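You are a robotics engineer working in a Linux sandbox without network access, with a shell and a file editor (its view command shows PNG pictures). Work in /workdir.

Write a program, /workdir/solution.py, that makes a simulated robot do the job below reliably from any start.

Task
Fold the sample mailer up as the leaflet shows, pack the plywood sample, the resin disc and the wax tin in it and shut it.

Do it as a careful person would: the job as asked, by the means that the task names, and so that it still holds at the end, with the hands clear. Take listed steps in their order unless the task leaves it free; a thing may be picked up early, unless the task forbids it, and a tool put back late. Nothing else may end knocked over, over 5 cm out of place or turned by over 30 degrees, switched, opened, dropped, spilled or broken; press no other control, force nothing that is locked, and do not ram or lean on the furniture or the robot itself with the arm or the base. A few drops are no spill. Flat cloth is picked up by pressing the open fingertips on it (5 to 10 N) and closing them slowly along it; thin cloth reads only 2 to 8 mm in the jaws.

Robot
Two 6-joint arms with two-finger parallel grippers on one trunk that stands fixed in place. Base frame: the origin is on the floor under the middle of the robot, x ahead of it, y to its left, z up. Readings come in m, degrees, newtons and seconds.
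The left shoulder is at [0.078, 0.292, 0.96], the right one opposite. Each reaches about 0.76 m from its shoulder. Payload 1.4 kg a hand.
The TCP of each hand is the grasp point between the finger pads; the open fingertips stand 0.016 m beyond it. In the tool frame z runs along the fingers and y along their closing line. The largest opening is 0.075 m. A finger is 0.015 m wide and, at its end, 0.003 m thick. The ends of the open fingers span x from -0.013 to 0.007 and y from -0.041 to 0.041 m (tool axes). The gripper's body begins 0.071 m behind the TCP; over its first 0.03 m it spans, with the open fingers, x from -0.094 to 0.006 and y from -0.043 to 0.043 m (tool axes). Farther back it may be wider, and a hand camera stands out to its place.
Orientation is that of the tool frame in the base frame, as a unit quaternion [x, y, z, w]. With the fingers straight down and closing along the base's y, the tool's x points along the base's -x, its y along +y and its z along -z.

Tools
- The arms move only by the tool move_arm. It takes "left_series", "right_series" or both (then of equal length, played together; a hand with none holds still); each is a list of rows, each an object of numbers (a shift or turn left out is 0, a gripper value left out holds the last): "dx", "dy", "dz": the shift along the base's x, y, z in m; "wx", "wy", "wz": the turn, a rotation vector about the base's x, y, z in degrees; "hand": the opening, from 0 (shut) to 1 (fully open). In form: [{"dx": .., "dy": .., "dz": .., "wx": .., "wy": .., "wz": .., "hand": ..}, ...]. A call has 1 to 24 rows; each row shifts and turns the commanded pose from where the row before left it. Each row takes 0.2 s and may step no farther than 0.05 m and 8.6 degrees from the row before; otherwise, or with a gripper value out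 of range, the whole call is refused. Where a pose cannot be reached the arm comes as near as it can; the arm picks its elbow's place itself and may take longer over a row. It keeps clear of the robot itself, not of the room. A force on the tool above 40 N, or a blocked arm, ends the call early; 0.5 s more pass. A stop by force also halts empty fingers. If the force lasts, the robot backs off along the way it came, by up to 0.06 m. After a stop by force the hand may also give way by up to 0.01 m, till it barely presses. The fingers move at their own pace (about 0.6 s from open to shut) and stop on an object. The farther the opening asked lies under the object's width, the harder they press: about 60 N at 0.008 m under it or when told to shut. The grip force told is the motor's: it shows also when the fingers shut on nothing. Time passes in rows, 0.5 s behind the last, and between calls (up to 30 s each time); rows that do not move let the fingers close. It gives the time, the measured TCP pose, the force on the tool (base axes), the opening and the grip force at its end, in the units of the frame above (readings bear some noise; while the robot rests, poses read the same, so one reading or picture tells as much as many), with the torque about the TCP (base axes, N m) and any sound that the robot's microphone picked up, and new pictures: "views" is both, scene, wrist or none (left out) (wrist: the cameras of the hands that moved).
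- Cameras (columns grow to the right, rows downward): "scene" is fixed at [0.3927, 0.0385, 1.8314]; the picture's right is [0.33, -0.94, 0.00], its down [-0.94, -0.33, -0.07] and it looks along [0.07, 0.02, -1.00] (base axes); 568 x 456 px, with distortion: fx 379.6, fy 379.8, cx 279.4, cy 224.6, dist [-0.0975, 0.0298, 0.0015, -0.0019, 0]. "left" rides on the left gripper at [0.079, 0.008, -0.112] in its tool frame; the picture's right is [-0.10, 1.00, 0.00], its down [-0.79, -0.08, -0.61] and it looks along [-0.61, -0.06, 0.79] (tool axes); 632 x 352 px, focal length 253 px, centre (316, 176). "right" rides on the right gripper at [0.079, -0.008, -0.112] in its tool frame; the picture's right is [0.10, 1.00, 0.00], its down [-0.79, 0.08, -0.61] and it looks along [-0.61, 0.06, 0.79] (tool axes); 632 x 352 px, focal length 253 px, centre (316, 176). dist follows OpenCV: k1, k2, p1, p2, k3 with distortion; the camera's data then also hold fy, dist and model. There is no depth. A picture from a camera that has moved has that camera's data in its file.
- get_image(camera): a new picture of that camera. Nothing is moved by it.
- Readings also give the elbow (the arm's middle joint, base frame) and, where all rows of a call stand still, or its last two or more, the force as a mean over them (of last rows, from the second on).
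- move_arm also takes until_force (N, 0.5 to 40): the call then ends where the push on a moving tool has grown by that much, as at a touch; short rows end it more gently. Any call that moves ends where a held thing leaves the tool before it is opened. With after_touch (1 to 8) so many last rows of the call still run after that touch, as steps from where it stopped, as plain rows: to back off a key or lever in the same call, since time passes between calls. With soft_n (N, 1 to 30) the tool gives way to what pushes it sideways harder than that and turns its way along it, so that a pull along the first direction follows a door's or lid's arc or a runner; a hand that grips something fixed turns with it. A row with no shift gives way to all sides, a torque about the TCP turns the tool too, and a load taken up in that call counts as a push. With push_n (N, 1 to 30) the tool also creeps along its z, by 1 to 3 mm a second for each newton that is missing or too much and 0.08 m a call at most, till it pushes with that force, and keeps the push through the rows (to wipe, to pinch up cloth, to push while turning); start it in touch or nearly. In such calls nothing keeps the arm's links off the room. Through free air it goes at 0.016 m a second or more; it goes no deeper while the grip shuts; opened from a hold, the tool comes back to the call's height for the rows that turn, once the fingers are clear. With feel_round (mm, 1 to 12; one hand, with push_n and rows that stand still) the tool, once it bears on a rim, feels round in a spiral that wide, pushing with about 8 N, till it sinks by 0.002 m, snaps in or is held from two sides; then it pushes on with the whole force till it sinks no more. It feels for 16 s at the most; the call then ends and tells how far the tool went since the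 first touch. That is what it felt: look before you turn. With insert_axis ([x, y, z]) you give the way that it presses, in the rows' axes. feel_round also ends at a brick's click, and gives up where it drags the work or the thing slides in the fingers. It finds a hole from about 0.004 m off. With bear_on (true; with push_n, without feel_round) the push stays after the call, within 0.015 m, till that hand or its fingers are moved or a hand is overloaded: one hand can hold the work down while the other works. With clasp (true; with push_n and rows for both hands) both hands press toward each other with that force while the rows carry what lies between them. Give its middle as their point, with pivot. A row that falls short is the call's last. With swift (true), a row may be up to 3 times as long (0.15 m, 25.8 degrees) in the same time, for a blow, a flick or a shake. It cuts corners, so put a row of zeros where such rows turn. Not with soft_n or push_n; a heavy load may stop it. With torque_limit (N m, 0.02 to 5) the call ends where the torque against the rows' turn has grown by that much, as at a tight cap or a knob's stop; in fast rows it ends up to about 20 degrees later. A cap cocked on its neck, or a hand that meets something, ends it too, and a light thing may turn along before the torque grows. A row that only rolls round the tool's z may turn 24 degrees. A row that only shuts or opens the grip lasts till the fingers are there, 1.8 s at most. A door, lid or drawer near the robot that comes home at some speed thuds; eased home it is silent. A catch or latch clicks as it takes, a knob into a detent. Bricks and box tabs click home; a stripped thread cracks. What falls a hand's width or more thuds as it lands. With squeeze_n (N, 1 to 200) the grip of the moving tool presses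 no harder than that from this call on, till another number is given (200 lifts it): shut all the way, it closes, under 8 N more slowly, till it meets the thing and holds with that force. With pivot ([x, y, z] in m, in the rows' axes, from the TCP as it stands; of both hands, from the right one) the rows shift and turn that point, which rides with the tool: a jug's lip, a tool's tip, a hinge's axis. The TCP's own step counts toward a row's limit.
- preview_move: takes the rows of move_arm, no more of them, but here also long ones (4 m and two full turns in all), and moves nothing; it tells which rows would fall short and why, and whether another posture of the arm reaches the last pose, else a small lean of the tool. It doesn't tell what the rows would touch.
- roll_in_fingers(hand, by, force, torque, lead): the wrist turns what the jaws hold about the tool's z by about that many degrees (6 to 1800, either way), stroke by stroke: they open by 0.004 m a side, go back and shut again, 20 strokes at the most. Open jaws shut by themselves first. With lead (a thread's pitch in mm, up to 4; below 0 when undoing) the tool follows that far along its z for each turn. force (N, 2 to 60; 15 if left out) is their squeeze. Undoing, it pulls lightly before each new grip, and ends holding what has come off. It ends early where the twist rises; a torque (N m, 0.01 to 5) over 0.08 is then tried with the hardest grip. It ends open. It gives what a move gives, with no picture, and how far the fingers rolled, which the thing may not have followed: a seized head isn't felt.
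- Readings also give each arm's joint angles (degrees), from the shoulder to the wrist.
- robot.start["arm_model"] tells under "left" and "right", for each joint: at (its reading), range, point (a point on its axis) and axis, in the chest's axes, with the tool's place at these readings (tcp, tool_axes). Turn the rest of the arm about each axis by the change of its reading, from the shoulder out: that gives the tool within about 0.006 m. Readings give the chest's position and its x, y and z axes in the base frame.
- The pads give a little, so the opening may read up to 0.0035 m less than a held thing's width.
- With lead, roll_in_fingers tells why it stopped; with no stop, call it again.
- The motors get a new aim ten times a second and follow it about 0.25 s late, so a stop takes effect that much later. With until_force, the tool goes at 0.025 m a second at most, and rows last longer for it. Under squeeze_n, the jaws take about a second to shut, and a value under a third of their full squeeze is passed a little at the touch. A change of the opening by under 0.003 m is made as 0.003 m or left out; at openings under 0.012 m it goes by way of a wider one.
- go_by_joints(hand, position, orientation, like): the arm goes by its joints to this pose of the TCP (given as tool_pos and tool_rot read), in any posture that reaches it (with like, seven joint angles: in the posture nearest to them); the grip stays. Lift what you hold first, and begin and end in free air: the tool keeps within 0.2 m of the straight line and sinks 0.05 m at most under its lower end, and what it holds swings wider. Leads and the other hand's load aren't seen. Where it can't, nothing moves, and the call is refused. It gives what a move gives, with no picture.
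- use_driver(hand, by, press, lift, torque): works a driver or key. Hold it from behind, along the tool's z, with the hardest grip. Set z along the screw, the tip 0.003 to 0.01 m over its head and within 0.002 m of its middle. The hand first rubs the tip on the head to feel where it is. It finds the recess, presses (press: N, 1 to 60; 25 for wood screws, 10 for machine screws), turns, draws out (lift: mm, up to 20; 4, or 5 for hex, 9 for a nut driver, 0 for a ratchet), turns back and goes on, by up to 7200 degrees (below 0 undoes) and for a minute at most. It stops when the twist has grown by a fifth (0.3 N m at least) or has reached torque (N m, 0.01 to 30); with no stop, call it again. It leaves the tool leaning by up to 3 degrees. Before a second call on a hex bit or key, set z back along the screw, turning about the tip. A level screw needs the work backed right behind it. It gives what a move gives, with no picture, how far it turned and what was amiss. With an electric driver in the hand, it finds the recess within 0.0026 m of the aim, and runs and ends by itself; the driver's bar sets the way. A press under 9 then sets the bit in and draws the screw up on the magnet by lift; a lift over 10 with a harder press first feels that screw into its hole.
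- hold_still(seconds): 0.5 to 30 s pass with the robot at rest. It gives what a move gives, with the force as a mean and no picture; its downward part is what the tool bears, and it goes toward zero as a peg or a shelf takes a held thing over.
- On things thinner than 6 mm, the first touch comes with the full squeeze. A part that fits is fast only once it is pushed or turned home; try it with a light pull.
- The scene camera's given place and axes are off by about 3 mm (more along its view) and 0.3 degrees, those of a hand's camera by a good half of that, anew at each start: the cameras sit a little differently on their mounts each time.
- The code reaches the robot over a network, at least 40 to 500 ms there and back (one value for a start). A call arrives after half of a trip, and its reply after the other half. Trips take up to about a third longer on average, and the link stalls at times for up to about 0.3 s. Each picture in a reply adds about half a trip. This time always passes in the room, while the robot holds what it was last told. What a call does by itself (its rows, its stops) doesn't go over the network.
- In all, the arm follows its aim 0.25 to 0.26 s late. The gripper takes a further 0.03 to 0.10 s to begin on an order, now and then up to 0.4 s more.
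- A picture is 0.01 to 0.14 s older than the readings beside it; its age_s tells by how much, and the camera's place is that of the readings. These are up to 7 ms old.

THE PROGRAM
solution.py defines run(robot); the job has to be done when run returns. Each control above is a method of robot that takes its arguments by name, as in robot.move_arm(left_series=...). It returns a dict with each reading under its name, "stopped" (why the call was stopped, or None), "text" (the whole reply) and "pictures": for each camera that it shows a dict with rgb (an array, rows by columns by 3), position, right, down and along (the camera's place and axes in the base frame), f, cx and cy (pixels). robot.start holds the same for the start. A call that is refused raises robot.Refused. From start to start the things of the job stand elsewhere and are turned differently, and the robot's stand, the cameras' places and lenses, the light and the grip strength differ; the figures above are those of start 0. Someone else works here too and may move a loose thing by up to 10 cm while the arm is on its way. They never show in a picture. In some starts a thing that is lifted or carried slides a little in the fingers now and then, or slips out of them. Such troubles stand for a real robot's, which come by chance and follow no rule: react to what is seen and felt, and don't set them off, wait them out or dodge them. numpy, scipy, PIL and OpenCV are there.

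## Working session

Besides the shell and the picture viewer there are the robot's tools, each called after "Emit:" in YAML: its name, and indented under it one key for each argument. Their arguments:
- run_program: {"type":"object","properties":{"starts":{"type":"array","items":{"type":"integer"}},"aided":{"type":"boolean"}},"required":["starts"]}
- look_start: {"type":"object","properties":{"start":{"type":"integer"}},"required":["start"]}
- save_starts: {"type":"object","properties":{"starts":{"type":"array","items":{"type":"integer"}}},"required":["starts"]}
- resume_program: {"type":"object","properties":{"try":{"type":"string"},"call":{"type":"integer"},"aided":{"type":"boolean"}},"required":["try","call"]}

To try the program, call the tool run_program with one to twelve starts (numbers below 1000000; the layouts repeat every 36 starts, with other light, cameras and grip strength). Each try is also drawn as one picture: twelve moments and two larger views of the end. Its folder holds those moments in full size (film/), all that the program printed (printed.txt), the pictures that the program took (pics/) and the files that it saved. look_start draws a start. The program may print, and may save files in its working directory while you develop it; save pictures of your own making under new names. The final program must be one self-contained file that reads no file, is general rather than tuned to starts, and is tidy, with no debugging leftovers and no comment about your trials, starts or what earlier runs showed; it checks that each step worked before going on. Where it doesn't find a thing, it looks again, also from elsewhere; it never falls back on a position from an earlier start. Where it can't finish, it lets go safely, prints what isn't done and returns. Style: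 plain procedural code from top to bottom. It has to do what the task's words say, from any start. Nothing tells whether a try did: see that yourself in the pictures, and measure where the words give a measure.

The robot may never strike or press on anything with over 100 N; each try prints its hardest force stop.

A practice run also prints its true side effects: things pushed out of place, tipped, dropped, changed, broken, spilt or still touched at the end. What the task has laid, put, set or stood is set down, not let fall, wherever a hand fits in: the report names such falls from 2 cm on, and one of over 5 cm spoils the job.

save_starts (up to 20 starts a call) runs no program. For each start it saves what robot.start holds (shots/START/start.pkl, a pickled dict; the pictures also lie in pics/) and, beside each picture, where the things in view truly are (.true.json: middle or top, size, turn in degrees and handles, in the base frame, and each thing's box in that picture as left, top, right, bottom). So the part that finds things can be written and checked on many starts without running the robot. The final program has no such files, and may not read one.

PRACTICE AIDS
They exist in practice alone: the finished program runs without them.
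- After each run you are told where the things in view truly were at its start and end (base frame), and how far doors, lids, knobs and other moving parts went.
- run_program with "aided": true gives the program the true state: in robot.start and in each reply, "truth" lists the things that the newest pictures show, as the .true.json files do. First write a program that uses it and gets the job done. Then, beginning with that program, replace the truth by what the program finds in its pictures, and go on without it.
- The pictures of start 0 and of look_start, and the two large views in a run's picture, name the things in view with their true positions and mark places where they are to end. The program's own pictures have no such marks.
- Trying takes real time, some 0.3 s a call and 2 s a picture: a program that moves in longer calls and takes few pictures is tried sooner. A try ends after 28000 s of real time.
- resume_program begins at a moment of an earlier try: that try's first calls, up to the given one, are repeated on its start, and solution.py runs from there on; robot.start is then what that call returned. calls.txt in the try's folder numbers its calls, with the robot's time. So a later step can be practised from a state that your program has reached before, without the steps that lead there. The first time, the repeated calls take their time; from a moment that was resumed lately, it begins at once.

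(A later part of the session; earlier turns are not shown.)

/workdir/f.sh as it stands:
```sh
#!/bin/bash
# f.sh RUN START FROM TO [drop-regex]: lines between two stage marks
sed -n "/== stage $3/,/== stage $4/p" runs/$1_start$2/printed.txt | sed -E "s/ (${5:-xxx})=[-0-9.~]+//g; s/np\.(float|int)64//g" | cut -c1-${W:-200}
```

```bash
cd /workdir && for s in 7 9 11 15 16 24 27 30; do echo "--- $s"; W=200 ./f.sh 065 $s 5 6 | grep -E "squeezed|dragged|open fr|pressed|click|BLOCK|locked" | sed -E 's/ open [0-9.]+ grip/ g/; s/tab x=//; s/the microphone//' | cut -c1-150; done
```

```text
--- 7
#465 squeezed fr=83.3 bk=76.2 O=90.0 T=67.3 I=112.7 91.83 z=2.76 g 53 F[ 0.6 -3.1  3.7] tip [92.7 -0.1 11.1]
#470 dragged 17 fr=83.2 bk=76.5 O=90.2 T=68.6 I=111.4 91.77 z=2.60 g 26 F[-2.1  0.8  3.7] tip [93.   0.7 25.2]
#477 dragged 17 fr=83.2 bk=76.8 O=90.4 T=71.0 I=109.1 91.77 z=2.30 g 16 F[-4.8  1.6 17.9] tip [91.6  4.7 13.7]
#483 dragged 24 fr=83.2 bk=77.2 O=90.4 T=72.4 I=107.7 91.72 z=2.14 g 28 F[-10.    2.2  28.5] tip [93.9  0.7 18.3]
#485 open fr=83.2 bk=77.4 O=90.0 T=71.3 I=107.7 90.63 z=2.32 g 0 F[ 0.1 -0.2 -1.2] tip [93.5 -1.5 18.1]
#490 pressed fr=83.2 bk=77.8 O=89.6 T=76.6 I=102.5 90.56 z=1.76 g 40 F[-1.5  1.1  9.9] tip [89.5 -7.2 64.4]
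   !! 499 ['heard: click']
#523 squeezed fr=89.7 bk=87.9 O=89.6 T=83.8 I=96.7 91.85 z=0.89 g 53 F[ 1.7 -3.6 -0.5] tip [94.8 -0.8 10.1]
#530 dragged 17 fr=89.6 bk=88.2 O=90.4 T=94.1 I=86.4 91.85 z=-0.44 g 16 F[-6.   2.1 16.9] tip [95.2  3.9 12.5]
#537 dragged 17 fr=89.4 bk=88.1 O=90.4 T=94.0 I=86.5 91.85 z=-0.42 g 16 F[-5.8  2.5 16.6] tip [95.1  4.9 13.5]
#544 dragged 24 fr=89.2 bk=88.2 O=90.4 T=94.1 I=86.4 91.85 z=-0.44 g 23 F[-8.5  2.  22.6] tip [95.8  4.1 14.6]
#546 open fr=88.7 bk=88.2 O=89.5 T=94.1 I=85.2 90.58 z=-0.32 g 0 F[ 1.5 -1.7 -3.3] tip [96.5 -0.4 19.1]
#551 pressed fr=88.7 bk=88.2 O=90.3 T=94.2 I=85.0 90.50 z=-0.44 g 39 F[-2.   0.7 11.5] tip [91.2 -6.9 62.7]
#557 641s/1168 locked ['left'] LFE=89.4 LBE=89.4 LW=22.5 LO=89.5 LT=94.2 LI=85.0 RFE=93.4 RBE=88.1 RW=-1.3 RT=0.7 M[398.  27. 741.] -88 t0
#632 squeezed fr=88.6 bk=nan O=90.0 T=69.0 I=111.1 91.86 z=2.57 g 53 F[1.5 2.  4.8] tip [93.9  0.5 10.6]
#637 dragged 17 fr=88.6 bk=nan O=90.4 T=72.1 I=108.1 91.83 z=2.18 g 35 F[-10.2  -2.7  27.9] tip [95.4 -0.5 25. ]
   !! 638 ['heard: click']
#639 open fr=88.9 bk=nan O=89.5 T=82.1 I=97.1 90.54 z=1.12 g 0 F[-1.8 -1.3  2. ] tip [95.4 -0.7 19.2]
#644 pressed fr=89.2 bk=nan O=89.6 T=94.9 I=85.3 91.52 z=-0.44 g 40 F[-1.7 -0.8  9.6] tip [90.2 -7.2 63. ]
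#650 745s/1381 locked ['left', 'right'] LFE=89.4 LBE=89.4 LW=22.5 LO=89.5 LT=94.3 LI=85.0 RFE=89.4 RBE=89.4 RW=-1.1 RO=89.6 RT=94.9 RI=85.3 M[405.  26
--- 9
#418 squeezed fr=82.0 bk=78.0 O=90.0 T=68.8 I=111.3 91.87 z=2.60 g 55 F[ 2.1 -1.9  0.3] tip [94.   1.5  9.3]
#425 dragged 17 fr=82.0 bk=78.5 O=90.3 T=77.4 I=103.0 91.88 z=1.57 g 17 F[-7.2  0.6 19. ] tip [94.8  5.4  9.6]
   !! 429 ['heard: click']
#432 dragged 17 fr=88.4 bk=87.3 O=90.3 T=91.4 I=89.1 91.83 z=-0.10 g 16 F[-6.9  1.5 17.3] tip [94.9  5.3  9.2]
#434 open fr=88.4 bk=87.6 O=89.5 T=91.6 I=87.7 90.57 z=-0.02 g 0 F[ 1.1 -1.4 -1.2] tip [97.  -0.7 14.8]
#440 pressed fr=88.4 bk=88.3 O=90.0 T=94.7 I=84.8 90.81 z=-0.46 g 40 F[-5.2  1.2 17.1] tip [90.6 -8.  62. ]
#446 511s/927 locked ['left'] LFE=89.4 LBE=89.4 LW=22.2 LO=89.5 LT=94.6 LI=84.7 RFE=96.4 RW=-0.4 RT=0.9 M[414.  24. 741.] -90 t0
#505 squeezed fr=88.6 bk=nan O=90.3 T=68.8 I=111.3 91.86 z=2.56 g 55 F[1.6 0.8 2.6] tip [94.8  1.2 13.1]
#510 dragged 17 fr=88.6 bk=nan O=90.4 T=71.7 I=108.5 91.85 z=2.22 g 36 F[-10.4  -3.8  27.8] tip [96.7 -1.6 27.2]
   !! 511 ['heard: click']
#512 open fr=89.0 bk=nan O=89.5 T=81.9 I=97.3 90.54 z=1.14 g 0 F[ 1.2  1.2 -0.2] tip [95.1 -2.5 18.7]
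#519 pressed fr=89.3 bk=nan O=90.3 T=94.1 I=86.1 91.53 z=-0.43 g 42 F[-1.9 -0.9 10.3] tip [90.4 -8.3 60.5]
#525 595s/1108 locked ['left', 'right'] lid=-1.5 LFE=89.4 LBE=89.4 LW=22.0 LO=89.5 LT=94.7 LI=84.6 RFE=89.4 RBE=89.4 RW=-0.4 RO=89.5 RT=94.2 RI=85.1 M
--- 11
#454 squeezed fr=84.5 bk=78.4 O=90.0 T=68.0 I=112.0 91.80 z=2.68 g 56 F[ 2.  -3.5  0.2] tip [91.5  2.4 13.9]
#460 dragged 17 fr=84.4 bk=78.4 O=90.4 T=72.1 I=108.0 91.73 z=2.18 g 37 F[-14.3   3.3  35.5] tip [93.8 -1.3 21.9]
   !! 465 ['heard: click']
#467 dragged 17 fr=88.4 bk=86.3 O=90.4 T=90.8 I=89.7 91.83 z=-0.04 g 18 F[-7.3  2.7 20.5] tip [92.1  4.7 16.2]
#469 open fr=88.4 bk=87.7 O=89.5 T=91.5 I=87.8 90.57 z=-0.01 g 0 F[ 2.4 -2.5 -2.8] tip [92.8 -0.5 20.2]
#476 pressed fr=88.4 bk=88.3 O=90.4 T=94.1 I=85.3 90.71 z=-0.44 g 42 F[-5.9  3.2 13.6] tip [89.1 -7.6 62.1]
#482 695s/1182 locked ['left'] LFE=89.4 LBE=89.4 LW=21.9 LO=89.5 LT=94.1 LI=85.2 RFE=94.8 RW=-1.3 RO=0.6 RT=0.8 M[408.   8. 741.] -90 t0
#556 squeezed fr=88.5 bk=nan O=90.0 T=69.3 I=110.9 91.95 z=2.54 g 56 F[ 3.3  3.9 -0.3] tip [93.5  2.4 12.9]
   !! 561 ['heard: click']
#563 dragged 17 fr=89.2 bk=nan O=90.1 T=94.4 I=86.1 91.84 z=-0.44 g 20 F[-10.5  -3.3  22.6] tip [94.4  5.1 16. ]
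#565 open fr=89.3 bk=nan O=89.5 T=94.4 I=84.9 90.58 z=-0.36 g 0 F[ 2.3  1.8 -1.7] tip [94.3  2.3 19.4]
#570 pressed fr=89.4 bk=nan O=90.0 T=94.4 I=84.9 90.60 z=-0.42 g 42 F[-3.9 -2.9  9.4] tip [92.1 -4.7 63. ]
#576 824s/1427 locked ['left', 'right'] lid=-1.5 LFE=89.4 LBE=89.4 LW=21.9 LO=89.5 LT=94.2 LI=85.1 RFE=89.4 RBE=89.4 RW=-1.2 RO=89.5 RT=94.4 RI=84.8 M
--- 15
#419 squeezed fr=83.5 bk=77.7 O=90.0 T=68.1 I=112.0 91.90 z=2.67 g 59 F[ 4.2 -4.2 -0.4] tip [92.3  1.4 11.7]
#424 dragged 17 fr=83.5 bk=77.8 O=90.4 T=70.6 I=109.5 91.79 z=2.35 g 30 F[-9.9  3.4 28. ] tip [93.8 -1.9 25.5]
#429 dragged 17 fr=83.5 bk=78.1 O=90.3 T=76.3 I=104.0 91.80 z=1.70 g 21 F[-11.2   2.2  28.7] tip [94.3 -1.8 26.1]
#434 dragged 24 fr=83.5 bk=78.9 O=90.1 T=78.6 I=101.7 91.75 z=1.45 g 30 F[-10.9   2.6  28.7] tip [94.7 -2.4 25.8]
#436 open fr=83.5 bk=79.3 O=89.5 T=79.8 I=99.3 90.48 z=1.40 g 0 F[-2.4  1.2  1.3] tip [94.1 -2.7 20.4]
   !! 439 ['heard: click']
#440 pressed fr=88.1 bk=79.7 O=89.6 T=80.5 I=98.7 90.57 z=1.30 g 45 F[-0.6  1.2  9.7] tip [91.1 -8.  65.2]
#446 544s/966 locked ['left'] LFE=89.4 LBE=89.4 LW=29.4 LO=89.6 LT=80.5 LI=98.7 RFE=96.7 RBE=86.3 RW=-1.1 RO=0.3 RT=0.9 M[404.  15. 741.] -86 t0
#521 squeezed fr=88.9 bk=nan O=90.0 T=68.5 I=111.6 91.88 z=2.63 g 60 F[1.9 1.2 5.8] tip [93.3  0.9 11.4]
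   !! 526 ['heard: click']
#528 dragged 17 fr=89.1 bk=nan O=90.4 T=94.0 I=86.5 91.85 z=-0.42 g 13 F[-6.8 -1.9 18.3] tip [93.9  4.3 14.1]
#530 open fr=89.2 bk=nan O=89.5 T=93.8 I=85.5 90.58 z=-0.29 g 0 F[ 0.9  0.7 -2.5] tip [94.6 -2.1 17.5]
#536 pressed fr=89.4 bk=nan O=89.6 T=94.8 I=84.6 90.69 z=-0.42 g 42 F[-4.5 -2.7  9.9] tip [89.6 -9.  61.7]
#542 653s/1188 locked ['left', 'right'] lid=-1.5 LFE=89.4 LBE=89.4 LW=22.4 LO=89.6 LT=80.8 LI=98.4 RFE=89.4 RBE=89.4 RW=-1.0 RO=89.5 RT=94.8 RI=84.6 M
--- 16
#475 squeezed fr=84.3 bk=76.9 O=90.0 T=67.0 I=113.0 91.85 z=2.80 g 53 F[ 2.7 -5.3 -0.9] tip [92.8  0.8 11.4]
#480 dragged 17 fr=84.3 bk=77.2 O=90.1 T=71.8 I=108.4 91.85 z=2.24 g 29 F[-11.    2.8  30.4] tip [94.6 -1.5 24.4]
#487 dragged 17 fr=84.3 bk=78.0 O=90.0 T=75.8 I=104.4 91.72 z=1.79 g 17 F[-5.9  0.9 18.9] tip [94.2  3.4 13.7]
#492 dragged 24 fr=84.3 bk=78.6 O=89.7 T=79.8 I=100.6 91.82 z=1.36 g 31 F[-11.7   3.9  28.6] tip [96.2 -3.1 24.3]
#494 open fr=84.3 bk=78.8 O=89.5 T=79.3 I=99.9 90.59 z=1.45 g 0 F[ 0.1  0.2 -2.2] tip [96.6 -2.3 17.8]
   !! 499 ['heard: click']
#499 pressed fr=85.1 bk=79.2 O=89.5 T=80.5 I=98.7 90.57 z=1.31 g 41 F[-4.9  2.8 10.5] tip [92.3 -8.2 64.6]
#505 648s/1138 locked ['left'] LFE=89.4 LBE=89.4 LW=28.0 LO=89.6 LT=80.5 LI=98.7 RFE=98.8 RBE=86.8 RO=0.3 RT=0.8 M[408.  10. 741.] -90 t0
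#564 squeezed fr=88.4 bk=nan O=90.2 T=68.9 I=111.2 91.86 z=2.56 g 41 F[ 3.1  1.  -0.2] tip [93.9  0.5 12.6]
#570 dragged 17 fr=88.4 bk=nan O=90.4 T=79.3 I=101.0 91.73 z=1.34 g 36 F[-12.2  -3.6  31.3] tip [97.5 -2.5 21.1]
   !! 571 ['heard: click']
#572 open fr=88.9 bk=nan O=89.6 T=80.2 I=99.0 90.57 z=1.33 g 0 F[ 0.7 -0.8 -2. ] tip [94.8 -2.3 18.2]
#579 pressed fr=89.3 bk=nan O=90.3 T=94.2 I=86.1 91.64 z=-0.44 g 41 F[-0.9 -0.4  9.8] tip [89.5 -8.4 61. ]
#585 746s/1334 locked ['left', 'right'] LFE=89.4 LBE=89.4 LW=21.2 LO=89.6 LT=81.1 LI=98.1 RFE=89.4 RBE=89.4 RO=89.5 RT=94.2 RI=85.1 M[413.  10. 741.] 
--- 24
#400 squeezed fr=83.6 bk=78.3 O=89.9 T=70.9 I=109.3 91.89 z=2.37 g 57 F[ 2.9 -4.4  1. ] tip [92.7  1.1 13.4]
   !! 405 ['heard: click']
#407 dragged 17 fr=88.4 bk=86.4 O=90.2 T=94.2 I=86.3 91.84 z=-0.43 g 14 F[-7.4  1.4 20. ] tip [93.6  4.4 16.6]
#409 open fr=88.5 bk=87.5 O=89.5 T=94.4 I=84.9 90.58 z=-0.36 g 0 F[ 0.3  0.3 -1.6] tip [94.3 -1.6 20.3]
#414 pressed fr=88.5 bk=88.2 O=90.0 T=94.5 I=84.8 90.60 z=-0.44 g 42 F[-0.8  0.   9.1] tip [89.9 -5.7 63.2]
#420 454s/918 locked ['left'] LFE=89.4 LBE=89.4 LW=23.1 LO=89.5 LT=94.5 LI=84.7 RFE=94.8 RW=-0.8 RO=0.5 RT=0.7 M[402.   9. 741.] -89 t0
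#506 squeezed fr=88.9 bk=nan O=90.1 T=67.6 I=112.5 91.92 z=2.72 g 59 F[1.9 1.4 1.7] tip [92.5  0.6 12.7]
   !! 511 ['heard: click']
#513 dragged 17 fr=88.9 bk=nan O=90.4 T=93.9 I=86.5 91.74 z=-0.41 g 14 F[-8.9 -4.8 18.9] tip [93.1  4.  14.6]
#515 open fr=89.1 bk=nan O=89.5 T=94.0 I=85.3 90.58 z=-0.31 g 0 F[ 0.5  0.  -1.9] tip [91.3 -0.5 17.8]
#523 pressed fr=89.3 bk=nan O=89.9 T=94.6 I=84.7 90.60 z=-0.44 g 42 F[-3.4 -1.2 10.2] tip [87.9 -7.2 62.3]
#529 562s/1159 locked ['left', 'right'] LFE=89.4 LBE=89.4 LW=22.9 LO=89.5 LT=94.7 LI=84.6 RFE=89.4 RBE=89.4 RW=-0.8 RO=89.5 RT=94.6 RI=84.7 M[406.   7
--- 27
#488 squeezed fr=83.3 bk=72.3 O=90.0 T=68.6 I=111.5 91.88 z=2.62 g 53 F[ 3.8 -2.9  0.8] tip [93.8  1.  13.2]
   !! 494 ['heard: click']
#494 dragged 17 fr=85.9 bk=72.3 O=90.4 T=84.2 I=96.3 91.86 z=0.76 g 24 F[-12.8   1.   30. ] tip [95.9 -1.5 21.9]
#496 open fr=88.4 bk=72.3 O=89.5 T=85.3 I=94.0 90.59 z=0.74 g 0 F[ 1.4 -0.5 -2.3] tip [94.9 -1.4 20.3]
#502 pressed fr=88.4 bk=72.0 O=89.5 T=87.4 I=91.9 90.58 z=0.48 g 40 F[-2.2  0.6 11.1] tip [91.5 -7.6 64.4]
#508 622s/1095 locked ['left'] LFE=89.3 LBE=89.2 LW=31.4 LO=89.5 LT=87.4 LI=91.9 RFE=92.6 RW=-1.2 RO=0.4 RT=0.9 M[418.   7. 741.] -91 t0
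#580 squeezed fr=88.2 bk=71.1 O=90.0 T=68.1 I=112.0 91.90 z=2.67 g 54 F[ 4.1  2.2 -0.5] tip [94.7  0.9 12.6]
   !! 585 ['heard: click']
#587 dragged 17 fr=88.8 bk=71.0 O=90.4 T=90.8 I=89.7 91.83 z=-0.04 g 18 F[-10.   -1.9  23.3] tip [96.8  1.2 14.1]
#589 open fr=89.3 bk=71.0 O=89.6 T=89.7 I=89.6 90.57 z=0.19 g 0 F[ 0.6  1.3 -2. ] tip [97.3 -2.7 17.5]
#595 pressed fr=89.4 bk=71.0 O=89.7 T=90.1 I=89.2 90.57 z=0.13 g 38 F[-2.6 -0.9 10.7] tip [93.  -9.1 62.8]
#601 731s/1307 locked ['left', 'right'] LFE=89.4 LBE=89.2 LW=31.2 LO=89.5 LT=87.5 LI=91.8 RFE=89.4 RBE=89.2 RW=-1.1 RO=89.5 RT=90.1 RI=89.2 M[425.   3
--- 30
#432 squeezed fr=83.9 bk=78.4 O=90.0 T=66.9 I=113.1 91.85 z=2.81 g 55 F[ 4.6 -4.  -0.7] tip [91.6  1.6 13.7]
#437 dragged 17 fr=83.9 bk=78.5 O=90.4 T=71.2 I=109.0 91.87 z=2.28 g 34 F[-10.4   2.7  28.6] tip [93.2  1.8 26.7]
#444 dragged 17 fr=83.8 bk=78.7 O=90.4 T=78.3 I=102.1 91.86 z=1.46 g 20 F[-8.5  3.  24.6] tip [92.9  4.3 17.5]
   !! 449 ['heard: click']
#449 dragged 24 fr=83.8 bk=79.4 O=90.2 T=79.9 I=100.5 91.82 z=1.29 g 32 F[-11.6   4.2  29.1] tip [94.1 -0.1 27.1]
#451 open fr=88.3 bk=86.9 O=89.6 T=79.4 I=99.8 90.59 z=1.43 g 0 F[ 1.1 -1.2 -0.7] tip [93.4 -0.9 20.5]
#457 pressed fr=88.4 bk=88.3 O=89.9 T=94.7 I=85.5 91.53 z=-0.45 g 42 F[-2.3  0.2 11.6] tip [88.4 -6.8 64.3]
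#463 548s/1049 locked ['left'] LFE=89.4 LBE=89.4 LW=21.0 LO=89.5 LT=94.7 LI=84.6 RFE=95.0 RBE=85.9 RW=-1.4 RT=1.0 M[409.  14. 741.] -85 t0
#524 squeezed fr=88.2 bk=86.9 O=90.0 T=68.7 I=111.4 91.87 z=2.61 g 56 F[2.2 2.9 2.4] tip [94.3  2.6 11.5]
#530 dragged 17 fr=88.3 bk=87.0 O=90.4 T=74.7 I=105.5 91.75 z=1.88 g 37 F[-14.2  -3.3  32.7] tip [96.7  0.7 20.1]
   !! 531 ['heard: click']
#532 open fr=88.9 bk=87.2 O=89.5 T=82.5 I=96.7 90.53 z=1.07 g 0 F[-0.4 -0.4 -2.2] tip [95.   2.  16.9]
#537 pressed fr=89.3 bk=87.3 O=90.0 T=94.6 I=84.9 90.81 z=-0.45 g 42 F[-1.3 -0.8 10.7] tip [91.4 -4.9 63.2]
#543 637s/1243 locked ['left', 'right'] lid=-1.5 flap=1.2 LFE=89.4 LBE=89.4 LW=20.9 LO=89.5 LT=94.7 LI=84.5 RFE=89.4 RBE=89.4 RW=-1.2 RO=89.5 RT=94.6 
```

```bash
cd /workdir && W=210 ./f.sh 065 27 2 6 "(LFE|RFE|RW|RI|RT|RO|flap)" | grep -vE "File|^    [a-z]" | head -90 | cut -c1-190
```

```text
== stage 2
   pic 234 right 0.66
#246 292s/499 check front front=29.3 LW=31.2 RBE=0.3 M[407.  -6. 742.] -93 t0
   est  [394.3  -8.  -94.1] front=29~0 back=42~0 LW=32~1
   pic 250 right 0.64
   pic 252 right 0.61
#275 330s/565 held L [ 37.3 -12.3  31.5] F[-6.4  4.7  9.7] o0 front=140.6 back=37.5 RBE=0.3 M[411.  -4. 741.] -95 t0
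#280 335s/576 check front front=83.2 back=37.5 RBE=0.3 M[411.  -4. 742.] -95 t0
   est  [397.8  -5.3 -95.6] front=83~1 back=41~0 LW=32~1
#307 375s/644 held L [ 62.5 -95.8  92.5] F[ 1.8 -0.8  2. ] o0 front=80.1 lid=14.9 LW=22.7 RBE=-5.4 M[405.   2. 742.] -93 t0
#312 381s/658 check back front=80.1 back=80.7 lid=4.2 LBE=-1.0 LW=24.1 RBE=-1.0 M[405.   2. 742.] -93 t0
   est  [392.1   0.7 -93.4] front=83~0 back=80~1 lid=5~1 LW=32~1
   checkpoint 312
== stage 3
#326 396s/681 before L [121.4  74.2  17.9] F[-0.2 -0.7  1.9] o0 front=80.1 back=80.6 lid=4.2 LBE=-1.0 LW=24.1 RBE=-1.0 M[405.   3. 741.] -93 t0
#335 408s/703 held L [70.7 36.5 22.6] F[-2.9  1.5  0.2] o0 front=80.0 back=68.3 lid=3.6 LBE=147.5 LW=24.1 RBE=-1.0 M[406.   3. 741.] -93 t0
#339 412s/713 check left back ear front=80.0 back=68.4 LBE=84.9 LW=24.1 RBE=-1.0 M[406.   3. 741.] -93 t0
   est  [393.2   2.1 -93.4] front=83~4 back=68~1 lid=4~1 LBE=86~3 LW=31~1
#340 414s/717 before L [121.6 -74.2  17.4] F[ 0.9 -0.6  2.2] o0 front=80.0 back=68.4 LBE=84.9 LW=24.1 RBE=-1.0 M[407.   4. 741.] -93 t0
#349 426s/737 held L [ 71.5 -32.4  21.3] F[ 3.2  0.1 -1.1] o0 front=72.1 back=68.4 LBE=84.9 RBE=-1.0 M[409.   4. 741.] -93 t0
#353 429s/746 check left front ear front=72.1 back=68.4 LBE=84.9 RBE=-1.0 M[409.   4. 741.] -93 t0
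   est  [395.    3.  -94.1] front=83~4 back=68~1 lid=4~1 LBE=86~3 LW=31~1
   checkpoint 355
== stage 4
#369 448s/774 before R [123.   76.7   9.8] F[-3.1 -0.1  2.7] o0 front=72.1 back=68.4 LBE=84.9 LW=24.2 RBE=-1.0 M[409.   4. 741.] -93 t0
#378 460s/796 held R [70.5 42.8 24.4] F[-2.3 -2.5  0.9] o0 front=72.1 back=63.4 lid=3.6 LBE=84.8 RBE=155.8 M[410.   4. 741.] -93 t0
#382 464s/805 check right back ear front=72.1 back=63.6 LBE=84.8 LW=24.2 RBE=90.0 M[410.   3. 741.] -93 t0
   est  [396.1   1.1 -93.9] front=83~4 back=63~0 lid=4~1 LBE=85~1 LW=31~1 RBE=93~8
#383 467s/809 before R [122.9 -75.7  15.4] F[-2.  -0.9  2.5] o0 front=72.1 back=63.6 lid=3.6 LBE=84.8 LW=24.2 RBE=90.0 M[410.   3. 741.] -93 t0
#392 478s/828 held R [ 71.3 -32.3  20.9] F[ 2.3 -0.6 -1.2] o0 front=73.3 back=63.9 lid=3.5 LBE=84.8 LW=24.2 RBE=90.0 M[413.   2. 741.] -92 t0
#396 481s/836 check right front ear front=73.3 back=63.9 lid=3.5 LBE=84.8 LW=24.2 RBE=90.0 M[413.   2. 741.] -92 t0
   est  [399.3   0.2 -93.2] front=83~4 back=64~1 lid=4~0 LBE=85~1 LW=31~1 RBE=94~8
   checkpoint 398
== stage 5
#413 499s/866 side front=73.3 back=64.0 lid=3.5 RBE=90.0 M[414.   2. 741.] -92 t0
   est  [400.1   0.2 -93.3] front=84~3 back=64~0 lid=4~0 LBE=84~1 LW=31~1 RBE=90~1
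#424 511s/886 push 24 touch 2.7 level 0.6 L [214.9 -20.6   4.8] F[-3.5  9.   8.7] o60 front=73.3 back=64.0 LBE=84.8 LT=0.6 LI=1.3 RBE=90.0 M[414.   3. 741.] -92 t0
#426 514s/891 up L [176.6 -21.6  65.2] F[ 0.6 -0.5 -1.5] o60 front=73.3 back=64.0 LBE=84.8 LT=3.9 LI=0.6 RBE=90.0 M[415.   3. 741.] -92 t0
#428 516s/895 free L [230.4 -20.9  47. ] F[ 2.8 -0.6 -0.4] o60 front=73.3 back=64.0 LBE=84.8 LT=3.9 LI=0.6 RBE=90.0 M[415.   3. 741.] -92 t0
   est  [400.3   0.6 -93.2] front=85~3 back=64~0 lid=4~0 LBE=84~1 LW=31~1 LT=5~3 RBE=90~1
#437 525s/912 push 26 touch 2.7 level 1.9 L [214.2 -20.8   5.4] F[-5.4 11.7 13.4] o60 front=73.3 back=64.0 LBE=84.8 LT=4.5 LI=2.4 RBE=89.9 M[415.   3. 741.] -92 t0
#439 529s/919 up L [182.9 -20.2  66.8] F[0.9 1.6 0.4] o60 front=73.3 back=64.0 LBE=84.8 LO=11.4 LT=35.7 LI=16.7 RBE=89.9 M[415.   3. 741.] -92 t0
#441 530s/923 free L [230.  -21.3  47.3] F[ 1.4 -0.6  2.6] o60 front=73.3 back=64.0 LBE=84.8 LT=14.0 LI=3.4 RBE=89.9 M[415.   3. 741.] -92 t0
   est  [401.1   1.4 -93. ] front=85~3 back=64~0 lid=4~0 LBE=84~1 LW=31~1 LT=16~3 LI=2~3 RBE=90~1
#445 539s/936 over L [110.9 -20.2  20.8] F[-0.3  2.4  2.9] o70 front=73.3 back=64.2 LBE=92.4 LT=152.2 LI=12.6 RBE=89.9 M[416.   4. 741.] -92 t0
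#449 542s/944 side front=73.2 back=64.2 lid=3.5 LT=87.1 LI=5.6 RBE=89.9 M[416.   4. 741.] -92 t0
   est  [401.9   2.1 -92.9] front=85~3 back=64~0 lid=3~0 LBE=84~1 LW=30~1 LO=2~1 LT=90~4 LI=2~4 RBE=90~1
#455 553s/962 held L [ 64.4  48.8 169.9] F[6.6 0.7 1.2] o0 front=73.2 back=84.4 lid=9.6 LW=24.3 RBE=89.9 M[416.   5. 741.] -91 t0
#463 566s/983 held L [ 38.5 -51.5  48.6] F[-2.7  0.3  0.3] o0 front=91.6 back=81.0 lid=4.3 LBE=84.9 LI=5.6 RBE=89.9 M[416.   5. 741.] -91 t0
#466 571s/991 squared front=83.4 back=81.0 lid=4.3 LW=24.3 LT=87.1 LI=5.6 RBE=89.9 M[416.   5. 741.] -91 t0
#468 576s/1001 gripped L [156.5 -15.8  38.7] F[0.7 1.  0.3] o2 front=83.4 back=81.0 LBE=84.9 LW=24.3 LT=85.8 LI=4.6 RBE=89.9 M[417.   6. 741.] -91 t0
#470 581s/1010 raised L [111.7 -17.   92.9] F[-0.2  1.7 -1.9] o2 front=83.4 back=74.7 LBE=84.9 LW=31.4 LO=68.9 LT=30.5 LI=-0.6 RBE=89.9 M[416.   6. 741.] -91 t0
#476 586s/1023 side front=83.4 back=74.7 lid=3.3 LW=31.4 LT=55.9 LI=2.8 RBE=89.9 M[417.   7. 741.] -91 t0
   est  [402.4   4.7 -92.2] front=73~1 back=75~1 lid=3~2 LBE=84~1 LW=31~1 LO=36~1 LT=63~4 LI=-5~5 RBE=90~1
#477 589s/1027 before L [151.  -15.6  18.3] F[0.3 0.4 2.4] o54 front=83.4 back=74.7 lid=3.3 LBE=84.9 LW=31.4 LO=50.8 LT=95.0 LI=6.1 RBE=89.9 M[417.   7. 741.] -91 t0
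#488 squeezed fr=83.3 bk=72.3 O=90.0 T=68.6 I=111.5 tab x=91.88 z=2.62 open 8.4 grip 53 F[ 3.8 -2.9  0.8] tip [93.8  1.  13.2]
   !! 494 ['heard: click']
#494 dragged 17 fr=85.9 bk=72.3 O=90.4 T=84.2 I=96.3 tab x=91.86 z=0.76 open 9.1 grip 24 F[-12.8   1.   30. ] tip [95.9 -1.5 21.9]
#496 open fr=88.4 bk=72.3 O=89.5 T=85.3 I=94.0 tab x=90.59 z=0.74 open 30.0 grip 0 F[ 1.4 -0.5 -2.3] tip [94.9 -1.4 20.3]
#502 pressed fr=88.4 bk=72.0 O=89.5 T=87.4 I=91.9 tab x=90.58 z=0.48 open 0.0 grip 40 F[-2.2  0.6 11.1] tip [91.5 -7.6 64.4]
#508 622s/1095 locked ['left'] LBE=89.2 LW=31.4 LO=89.5 LT=87.4 LI=91.9 M[418.   7. 741.] -91 t0
   est  [405.    4.6 -91.5] front=85~1 back=76~1 lid=-2~1 LBE=90~2 LW=31~1 LO=88~1 LT=90~2 LI=90~2 RBE=90~1
#524 638s/1121 side front=88.4 back=71.9 lid=3.2 LBE=89.2 LW=31.3 LO=89.5 LT=87.4 LI=91.9 M[419.   7. 741.] -91 t0
   est  [405.6   3.8 -91.7] front=85~1 back=75~0 LBE=90~2 LW=31~1 LO=89~0 LT=90~2 LI=90~2 RBE=89~1
#534 648s/1140 push 24 touch 2.3 level 2.6 R [215.8 -23.2   4.6] F[ -3.  -10.    7.5] o60 front=88.4 back=71.8 LBE=89.2 LO=89.5 LT=87.4 LI=91.9 RBE=89.8 M[420.   7. 741.] -91 t0
#536 652s/1147 up R [179.3 -24.8  62.2] F[ 0.7  0.3 -0.5] o60 front=88.4 back=71.8 LBE=89.2 LO=89.5 LT=87.4 LI=91.9 RBE=89.8 M[420.   6. 741.] -91 t0
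#538 654s/1151 free R [231.8 -21.7  45.4] F[1.4 0.7 0.8] o60 front=88.4 back=71.8 LBE=89.2 LW=31.3 LO=89.5 LT=87.4 LI=91.9 M[420.   6. 741.] -91 t0
   est  [406.4   3.1 -92. ] front=85~1 back=75~0 LBE=90~2 LW=31~1 LO=89~0 LT=90~2 LI=90~2 RBE=89~1
#546 662s/1166 push 26 touch 2.3 level 3.6 R [214.7 -23.6   4.5] F[-3.4 -8.9 10.4] o60 front=88.5 back=71.8 LBE=89.2 LO=89.5 LT=87.4 LI=91.9 RBE=89.8 M[420.   6. 741.] -91 t0
#548 666s/1173 up R [186.4 -22.4  63.3] F[ 1.1 -1.2 -0.9] o60 front=88.5 back=71.8 LBE=89.2 LO=89.5 LT=87.4 LI=91.9 RBE=89.8 M[421.   6. 741.] -91 t0
#550 667s/1176 free R [231.7 -22.7  44.3] F[0.9 1.4 0.7] o60 front=88.5 back=71.8 LBE=89.2 LW=31.3 LO=89.5 LT=87.4 LI=91.9 M[421.   6. 741.] -91 t0
   est  [407.4   2.3 -92.3] front=85~1 back=75~0 LBE=90~2 LW=31~1 LO=89~0 LT=90~2 LI=90~2 RBE=89~1
#554 675s/1190 over R [112.3 -22.   18.2] F[-1.2 -2.7  3.8] o70 front=88.5 back=71.8 LBE=89.2 LO=89.5 LT=87.4 LI=91.9 RBE=96.1 M[421.   6. 741.] -91 t0
#558 678s/1199 side front=88.5 back=71.8 lid=3.2 LBE=89.2 LW=31.3 LO=89.5 LT=87.4 LI=91.9 M[421.   5. 741.] -91 t0
   est  [407.8   2.3 -92.3] front=85~1 back=75~0 LBE=90~2 LW=31~1 LO=89~0 LT=90~2 LI=90~2 RBE=89~1
#560 684s/1208 gripped R [157.  -17.2  36.3] F[-1.3  0.   0.1] o2 front=88.5 back=71.8 lid=3.2 LBE=89.2 LW=31.3 LO=89.5 LT=87.4 LI=91.9 RBE=90.0 M[422.   5. 741.] -91 t0
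#562 688s/1218 raised R [110.4 -15.9  91.2] F[-0.9 -2.5 -3.1] o2 front=88.5 back=71.8 LBE=89.2 LO=89.5 LT=87.4 LI=91.9 RBE=90.0 M[423.   4. 741.] -91 t0
#568 693s/1231 side front=88.5 back=71.8 lid=3.2 LBE=89.2 LW=31.3 LO=89.5 LT=87.4 LI=91.9 M[423.   4. 741.] -91 t0
   est  [409.    0.8 -92.1] front=85~1 back=75~0 LBE=90~2 LW=31~1 LO=89~0 LT=90~2 LI=90~2 RBE=89~1
#569 697s/1236 before R [150.8 -18.5  15.7] F[-1.4 -1.9  4. ] o54 front=88.6 back=71.7 lid=3.2 LBE=89.2 LW=31.3 LO=89.5 LT=87.4 LI=91.9 RBE=90.0 M[423.   4. 741.] -92 t0
#580 squeezed fr=88.2 bk=71.1 O=90.0 T=68.1 I=112.0 tab x=91.90 z=2.67 open 8.4 grip 54 F[ 4.1  2.2 -0.5] tip [94.7  0.9 12.6]
   !! 585 ['heard: click']
#587 dragged 17 fr=88.8 bk=71.0 O=90.4 T=90.8 I=89.7 tab x=91.83 z=-0.04 open 9.3 grip 18 F[-10.   -1.9  23.3] tip [96.8  1.2 14.1]
#589 open fr=89.3 bk=71.0 O=89.6 T=89.7 I=89.6 tab x=90.57 z=0.19 open 30.2 grip 0 F[ 0.6  1.3 -2. ] tip [97.3 -2.7 17.5]
#595 pressed fr=89.4 bk=71.0 O=89.7 T=90.1 I=89.2 tab x=90.57 z=0.13 open 0.0 grip 38 F[-2.6 -0.9 10.7] tip [93.  -9.1 62.8]
#601 731s/1307 locked ['left', 'right'] LBE=89.2 LW=31.2 LO=89.5 LT=87.5 LI=91.8 RBE=89.2 M[425.   3. 741.] -91 t0
   est  [411.3  -0.1 -92.1] front=86~1 back=74~0 LBE=90~2 LW=31~1 LO=88~0 LT=90~2 LI=90~2 RBE=90~2
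   checkpoint 601
== stage 6
```

```bash
cd /workdir && W=210 ./f.sh 065 27 7 8 "(LFE|RFE|LBE|RBE|RI|RT|RO|LO|LT|LI)" | grep -vE "File|^    [a-z]" | head -32 | cut -c1-170; echo; for s in 15 16; do W=210 ./f.sh 065 $s 5 6 "(LFE|RFE|LBE|RBE|RI|RT|RO|LO|LT|LI)" | grep -A8 "locked \['left'\]" | grep -v est | cut -c1-150; done
```

```text
== stage 7
#755 934s/1606 front gripped R [ 49.1 -47.7  36.4] F[-0.6 -1.2 22.4] o3 front=89.7 back=71.0 lid=3.1 LW=31.2 RW=-1.0 M[425.   3. 741.] -91 t0
#756 937s/1613 behind L [116.8 106.  107.2] F[ 8.8  0.1 -1. ] o0 front=89.8 back=70.9 lid=3.1 flap=1.2 LW=31.2 M[425.   3. 742.] -91 t0
#765 951s/1654 pinched L [ 63.8  77.4 105.9] F[-0.6  2.9  1. ] o10 front=90.6 lid=14.4 LW=164.6 M[433.  -2. 743.] -96 t2
   pic 769 scene 0.0
   pic 769 left 0.0
#769 954s/1668 check left wing front=90.3 back=71.6 lid=4.6 LW=94.3 M[432.  -2. 743.] -96 t1
   est  [416.3  -3.2 -96.5] front=88~0 back=74~0 LW=94~2 RW=-2~1
#783 970s/1698 front gripped L [ 49.  -49.9  37. ] F[-0.4  0.3 22.9] o2 front=89.8 back=71.5 lid=4.1 LW=94.3 RW=-1.0 M[429.   0. 742.] -94 t0
#784 972s/1705 behind R [117.1 108.3 106.3] F[ 2.3  0.3 -0.3] o0 front=89.8 back=71.5 lid=4.1 LW=94.3 RW=-1.0 M[429.   0. 742.] -94 t0
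#793 986s/1741 pinched R [ 69.6  86.5 103.1] F[-0.5 -7.3  2.2] o11 front=89.3 lid=10.2 RW=146.3 M[437.   5. 741.] -88 t0
#797 989s/1755 check right wing front=89.4 back=71.5 lid=4.8 LW=94.3 RW=83.8 M[437.   5. 742.] -88 t0
   est  [423.1   0.7 -88.7] front=88~0 back=73~0 LW=94~1 RW=96~8
#812 1005s/1786 front gripped L [ 48.4 -50.   35.7] F[-3.   3.2 22.2] o3 front=89.6 back=71.4 LW=94.2 RW=83.7 M[432.   2. 742.] -92 t0
#814 1008s/1796 flap gripped R [ 58.3  47.8 174.5] F[-1.   0.   0.1] o0 front=89.7 back=71.4 lid=4.7 flap=1.1 LW=94.2 RW=83.7 M[432.   2. 742.] -92 t0
#819 1017s/1819 flap bent R [ 58.9  58.1 154.5] F[0.  0.  1.7] o0 front=89.7 back=71.4 lid=4.7 flap=1.1 LW=94.2 RW=83.7 M[432.   2. 742.] -92 t0
#829 1026s/1841 check flap lid=4.7 flap=1.1 LW=94.2 RW=83.7 M[432.   1. 741.] -92 t0
   est  [418.5  -0.9 -92.5] front=89~0 back=73~0 flap=12~1 LW=95~1 RW=94~5
#842 1041s/1871 front gripped L [ 48.6 -48.9  35.6] F[-2.   2.3 23.7] o3 front=89.6 back=71.3 lid=4.6 LW=94.2 RW=83.7 M[432.   1. 742.] -92 t0
#844 1044s/1881 flap gripped R [ 57.6  43.6 174.7] F[0.1 0.2 0.9] o0 front=89.6 back=71.3 lid=4.6 flap=1.0 LW=94.2 RW=83.7 M[432.   1. 742.] -92 t0
#849 1053s/1903 flap bent R [ 57.2  58.5 155.2] F[-0.3  0.4  1.4] o0 front=89.6 back=71.3 lid=4.6 flap=1.0 LW=94.2 RW=83.7 M[432.   1. 742.] -92 t0
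#859 1062s/1926 check flap lid=4.6 flap=1.0 LW=94.2 RW=83.7 M[433.   1. 741.] -92 t0
   est  [418.7  -1.6 -92.5] front=89~0 back=73~0 flap=12~1 LW=95~1 RW=94~4
#870 1075s/1951 front gripped L [ 48.2 -49.4  36. ] F[-0.8 -0.2 22.7] o2 front=89.6 back=71.3 lid=4.6 LW=94.2 RW=83.7 M[432.   1. 742.] -92 t0
#872 1078s/1960 flap gripped R [ 57.1  45.9 174.5] F[-2.2 -0.5  0.4] o0 front=89.7 back=71.3 lid=4.6 flap=1.0 LW=94.2 RW=83.7 M[432.   1. 742.] -92 t0
#877 1086s/1982 flap bent R [ 58.5  58.5 154.1] F[ 0.7 -0.3 -1.6] o0 front=89.7 back=71.3 lid=4.6 flap=1.0 LW=94.2 RW=83.7 M[433.   1. 742.] -92 t0
#887 1095s/2003 check flap lid=4.5 flap=1.0 LW=94.2 RW=83.7 M[433.   1. 741.] -92 t0
   est  [418.9  -2.  -92.5] front=89~0 back=73~0 flap=11~1 LW=95~1 RW=93~3
Traceback (most recent call last):
<run_path>.Trouble: the flap does not stay bent

#446 544s/966 locked ['left'] LW=29.4 RW=-1.1 M[404.  15. 741.] -86 t0
#462 559s/993 side front=88.3 back=87.0 lid=-3.3 LW=19.1 RW=-1.0 M[402.  16. 741.] -87 t0
#474 571s/1016 push 24 touch 1.5 level 3.8 R [215.  -21.9   3.7] F[ -3.9 -10.   11.8] o59 front=88.4 back=87.0 M[403.  15. 741.] -87 t0
#476 575s/1023 up R [177.4 -22.4  61.3] F[ 0.1 -1.  -0.4] o60 front=88.4 back=87.0 M[403.  15. 741.] -87 t0
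#478 576s/1027 free R [231.3 -21.   42.2] F[-1.1 -0.5  1.3] o60 front=88.4 back=87.0 LW=19.1 M[403.  15. 741.] -87 t0
#487 585s/1043 push 26 touch 1.3 level 3.6 R [214.2 -21.3   4.3] F[ -5.1 -10.9   9.4] o60 front=88.4 back=87.1 M[404.  15. 741.] -87 t0
#505 648s/1138 locked ['left'] LW=28.0 M[408.  10. 741.] -90 t0
#520 664s/1166 side front=88.3 back=85.0 lid=-2.8 LW=18.7 M[408.  11. 741.] -91 t0
#530 675s/1185 push 24 touch 2.2 level 3.5 R [216.3 -23.7   4.7] F[-4.5 -9.7 12.8] o60 front=88.4 back=85.1 M[408.  10. 741.] -91 t0
#532 679s/1192 up R [183.  -24.2  62.9] F[ 0.9 -2.2  0. ] o60 front=88.4 back=85.1 M[409.  10. 741.] -91 t0
#534 680s/1196 free R [228.1 -22.3  45.3] F[-3.3 -1.4  1. ] o60 front=88.4 back=85.1 LW=18.7 M[409.  10. 741.] -91 t0
#538 688s/1211 over R [109.4 -21.1  19.7] F[ 0.1 -2.1  2.1] o70 front=88.4 back=85.2 M[409.  10. 741.] -91 t0
```

```bash
cd /workdir && for s in 9 11 15 16 24; do echo "--- $s"; W=250 ./f.sh 065 $s 7 9 "(LFE|RFE|LBE|RBE|RI|RT|RO|LO|LT|LI)" | grep -vE "File|^    [a-z]|behind|pinched|gripped" | tail -n +6 | cut -c1-170 | head -24; done
```

```text
--- 9
#678 776s/1454 check right wing front=89.6 back=89.8 LW=96.9 RW=97.4 M[412.   6. 742.] -89 t0
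   est  [409.3  -0.6 -88.8] front=90~0 back=89~0 LW=95~2 RW=98~8
#700 803s/1521 flap bent R [ 56.9  57.5 155.1] F[-4.1  0.7  3.5] o2 front=89.5 back=84.8 lid=-11.5 flap=81.7 LW=96.9 RW=97.3 M[411.   5. 741.] -89 t0
#710 810s/1543 check flap back=89.3 lid=-0.6 flap=38.6 LW=96.8 RW=97.3 M[411.   5. 741.] -89 t0
   est  [411.6   0.4 -89.7] front=90~0 back=89~0 flap=39~1 LW=95~1 RW=97~3
   checkpoint 710
== stage 8
#723 828s/1575 in R [ 20.6 -30.7  79.7] F[-1.1 -1.2  5.4] o51 front=89.4 back=91.3 lid=65.9 flap=105.5 LW=96.8 RW=96.5 M[410.   5. 741.] -89 t0
#724 829s/1578 down R [ 20.5 -34.5  62.8] F[1.9 0.9 5.4] o51 front=89.2 back=91.3 lid=86.7 flap=92.8 LW=96.8 RW=96.5 M[410.   5. 741.] -89 t0
#731 838s/1593 pressed R [ 21.2 -34.3  57.3] F[ 0.6  0.3 14.1] o50 front=89.1 back=91.4 lid=91.5 flap=88.1 LW=96.8 RW=96.4 M[410.   5. 741.] -89 t0
#736 841s/1600 shut front=89.1 back=91.3 lid=91.4 flap=88.2 LW=96.8 RW=96.4 M[410.   5. 741.] -89 t0
   est  [410.1  -0.9 -90. ] front=90~0 back=88~0 lid=87~1 flap=88~1 LW=95~1 RW=97~3
   checkpoint 736
== stage 9
--- 11
#734 1060s/1870 flap bent R [ 57.1  56.8 154.8] F[-2.5 -5.1  3.1] o2 front=89.6 back=84.7 lid=-12.2 flap=83.0 LW=96.9 RW=97.9 M[418.   4. 741.] -94 t0
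#744 1070s/1901 check flap back=89.2 lid=-1.1 flap=43.9 LW=96.9 RW=97.9 M[417.   4. 741.] -94 t0
   est  [420.    3.  -94.4] front=90~0 back=89~0 flap=45~1 LW=97~3 RW=95~2
   checkpoint 744
== stage 8
#757 1092s/1937 in R [ 20.4 -29.3  78.9] F[-2.4 -3.8  3.1] o50 front=89.6 back=91.3 lid=68.7 flap=104.7 LW=96.9 RW=96.6 M[418.   4. 741.] -94 t0
#758 1093s/1939 down R [ 20.5 -31.4  70.1] F[-2.6 -3.  14.2] o50 front=89.6 back=91.3 lid=76.9 flap=100.5 LW=96.9 RW=96.6 M[418.   4. 741.] -94 t0
#759 1097s/1946 pressed R [ 20.6 -31.3  70.1] F[-0.7 -1.5 14.2] o50 front=89.6 back=91.3 lid=76.9 flap=100.5 LW=96.9 RW=97.4 M[418.   4. 741.] -94 t0
#764 1101s/1955 shut front=89.6 back=91.3 lid=72.7 flap=102.9 LW=96.8 RW=97.5 M[418.   4. 741.] -94 t0
   est  [420.5   2.7 -94.6] front=90~0 back=90~0 lid=74~1 flap=98~1 LW=97~3 RW=95~2
#767 1109s/1966 in R [ 23.3 -37.3  76.5] F[-5.7 -3.9  0.2] o50 front=90.3 back=91.3 lid=76.1 flap=101.4 LW=96.8 RW=97.9 M[420.   5. 741.] -94 t0
#768 1110s/1968 down R [ 22.9 -39.6  62.9] F[-0.6 -0.2  3.7] o50 front=89.2 back=91.2 lid=88.7 flap=90.9 LW=96.8 RW=97.7 M[420.   5. 741.] -94 t0
#775 1121s/1987 pressed R [ 23.8 -39.1  57.8] F[-2.4 -0.1 13.9] o50 front=89.1 back=91.4 lid=91.5 flap=88.1 LW=96.8 RW=97.7 M[420.   5. 741.] -94 t0
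#780 1124s/1996 shut front=89.1 back=91.3 lid=91.5 flap=88.1 LW=96.8 RW=97.7 M[420.   5. 741.] -94 t0
   est  [423.    4.4 -94.9] front=90~0 back=90~0 lid=87~1 flap=88~1 LW=97~3 RW=95~2
   checkpoint 780
== stage 9
--- 15
#700 853s/1581 flap bent R [ 57.8  58.8 154.5] F[-2.6 -2.   2.6] o2 front=89.7 back=84.8 lid=-11.9 flap=81.6 LW=95.8 RW=97.6 M[406.  13. 741.] -89 t0
#710 862s/1604 check flap lid=-1.0 flap=42.6 LW=95.7 RW=97.5 M[406.  13. 741.] -89 t0
   est  [407.1  21.4 -88. ] front=89~0 back=89~0 flap=43~1 LW=96~1 RW=96~3
   checkpoint 710
== stage 8
#723 881s/1637 in R [ 20.  -28.7  77.3] F[-2.1 -2.3  3.3] o50 front=89.8 back=91.3 lid=76.5 flap=59.4 LW=95.7 RW=97.4 M[421.  51. 741.] -85 t0
#724 882s/1640 down R [ 21.2 -27.9  72.6] F[-1.8 -0.2 22.7] o50 front=89.8 back=91.3 lid=77.3 flap=59.4 LW=95.7 RW=97.6 M[421.  51. 741.] -85 t0
#725 886s/1646 pressed R [ 21.1 -27.7  72.5] F[-2.  -1.8 23. ] o50 front=89.8 back=91.3 lid=77.6 flap=59.4 LW=95.7 RW=99.6 M[421.  51. 741.] -85 t0
   pic 730 left 0.7
#730 889s/1655 shut front=89.8 lid=45.5 flap=59.3 LW=95.7 RW=97.5 M[406.  46. 741.] -92 t0
   est  [406.4  53.8 -91.2] front=89~0 back=89~0 lid=52~1 flap=48~5 LW=96~1 RW=96~3
#743 908s/1678 in R [ 21.4 -33.3  77.9] F[-4.1 -4.   0.5] o50 front=90.7 lid=81.2 flap=47.5 LW=95.6 RW=97.4 M[402.  45. 749.] -94 t10
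#744 909s/1680 down R [ 22.2 -34.9  65.7] F[ 2.6  3.1 12.2] o50 front=90.8 lid=85.6 flap=48.0 LW=95.6 RW=97.4 M[397.  43. 741.] -97 t0
#748 915s/1692 pressed R [ 22.4 -34.9  65.2] F[ 1.9  1.3 12. ] o50 front=91.0 lid=85.7 flap=48.0 LW=95.6 RW=97.4 M[397.  43. 741.] -97 t0
   pic 753 left 0.5
   pic 753 right 0.52
#753 919s/1701 shut front=90.9 lid=52.0 flap=49.6 LW=95.6 RW=97.4 M[397.  43. 741.] -97 t0
   est  [391.6  51.4 -93.9] front=89~0 back=84~1 lid=88~2 flap=80~1 LW=96~1 RW=96~3
   checkpoint 753
== stage 9
--- 16
#775 998s/1804 flap bent R [ 55.6  57.8 155.4] F[-2.5 -2.9  3.4] o2 front=89.3 back=84.7 lid=-11.4 flap=82.2 LW=95.9 RW=97.8 M[417.  13. 741.] -93 t0
#785 1007s/1829 check flap back=89.2 lid=-1.0 flap=41.6 LW=95.9 RW=97.7 M[417.  13. 741.] -93 t0
   est  [409.9  15.6 -92.8] front=89~0 back=88~0 flap=41~1 LW=95~4 RW=97~1
   checkpoint 785
== stage 8
#798 1027s/1863 in R [ 21.1 -31.4  78.9] F[-3.2 -4.1  2.7] o50 front=89.3 back=91.3 lid=69.9 flap=104.1 LW=95.9 RW=96.7 M[421.  25. 741.] -91 t0
#799 1028s/1865 down R [ 21.4 -34.3  64.5] F[1.7 1.9 3.9] o50 front=89.3 back=91.3 lid=85.4 flap=94.0 LW=95.9 RW=96.5 M[421.  25. 741.] -91 t0
#805 1036s/1882 pressed R [ 21.6 -34.7  56.8] F[ 1.5 -0.2 12.2] o50 front=89.1 back=91.4 lid=91.5 flap=88.0 LW=95.8 RW=96.5 M[421.  25. 741.] -91 t0
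#810 1040s/1891 shut front=89.1 back=91.3 lid=91.5 flap=88.1 LW=95.8 RW=96.5 M[421.  25. 741.] -91 t0
   est  [413.7  27.1 -91.5] front=89~0 back=91~0 lid=86~1 flap=87~1 LW=95~4 RW=97~1
   checkpoint 810
== stage 9
--- 24
#701 762s/1571 flap bent R [ 57.   57.9 155.7] F[-1.8  3.4  3.6] o2 front=89.6 back=84.8 lid=-11.9 flap=82.8 LW=96.4 RW=97.1 M[408.   8. 741.] -93 t0
#711 770s/1594 check flap back=89.2 lid=-0.9 flap=42.9 LW=96.3 RW=97.0 M[408.   8. 741.] -93 t0
   est  [406.3   8.  -93.2] front=89~0 back=89~0 flap=43~1 LW=95~1 RW=99~3
   checkpoint 711
== stage 8
#724 786s/1624 in R [ 19.6 -29.4  80.3] F[-2.3 -5.   3.7] o50 front=89.6 back=91.3 lid=68.7 flap=104.7 LW=96.3 RW=96.5 M[409.   8. 741.] -93 t0
#725 787s/1625 down R [ 20.5 -31.1  70.9] F[-2.7 -2.2 15.4] o50 front=89.6 back=91.3 lid=76.9 flap=100.5 LW=96.3 RW=96.6 M[409.   8. 741.] -93 t0
#726 790s/1632 pressed R [ 20.1 -31.4  71. ] F[-2.1 -2.2 15.2] o50 front=89.6 back=91.3 lid=77.0 flap=100.5 LW=96.3 RW=97.3 M[409.   8. 741.] -93 t0
#731 794s/1640 shut front=89.6 back=91.3 lid=73.6 flap=102.4 LW=96.3 RW=97.1 M[408.   7. 741.] -93 t0
   est  [406.3   7.7 -93.4] front=89~0 back=91~0 lid=88~2 flap=86~1 LW=95~1 RW=99~3
   checkpoint 731
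== stage 9
```

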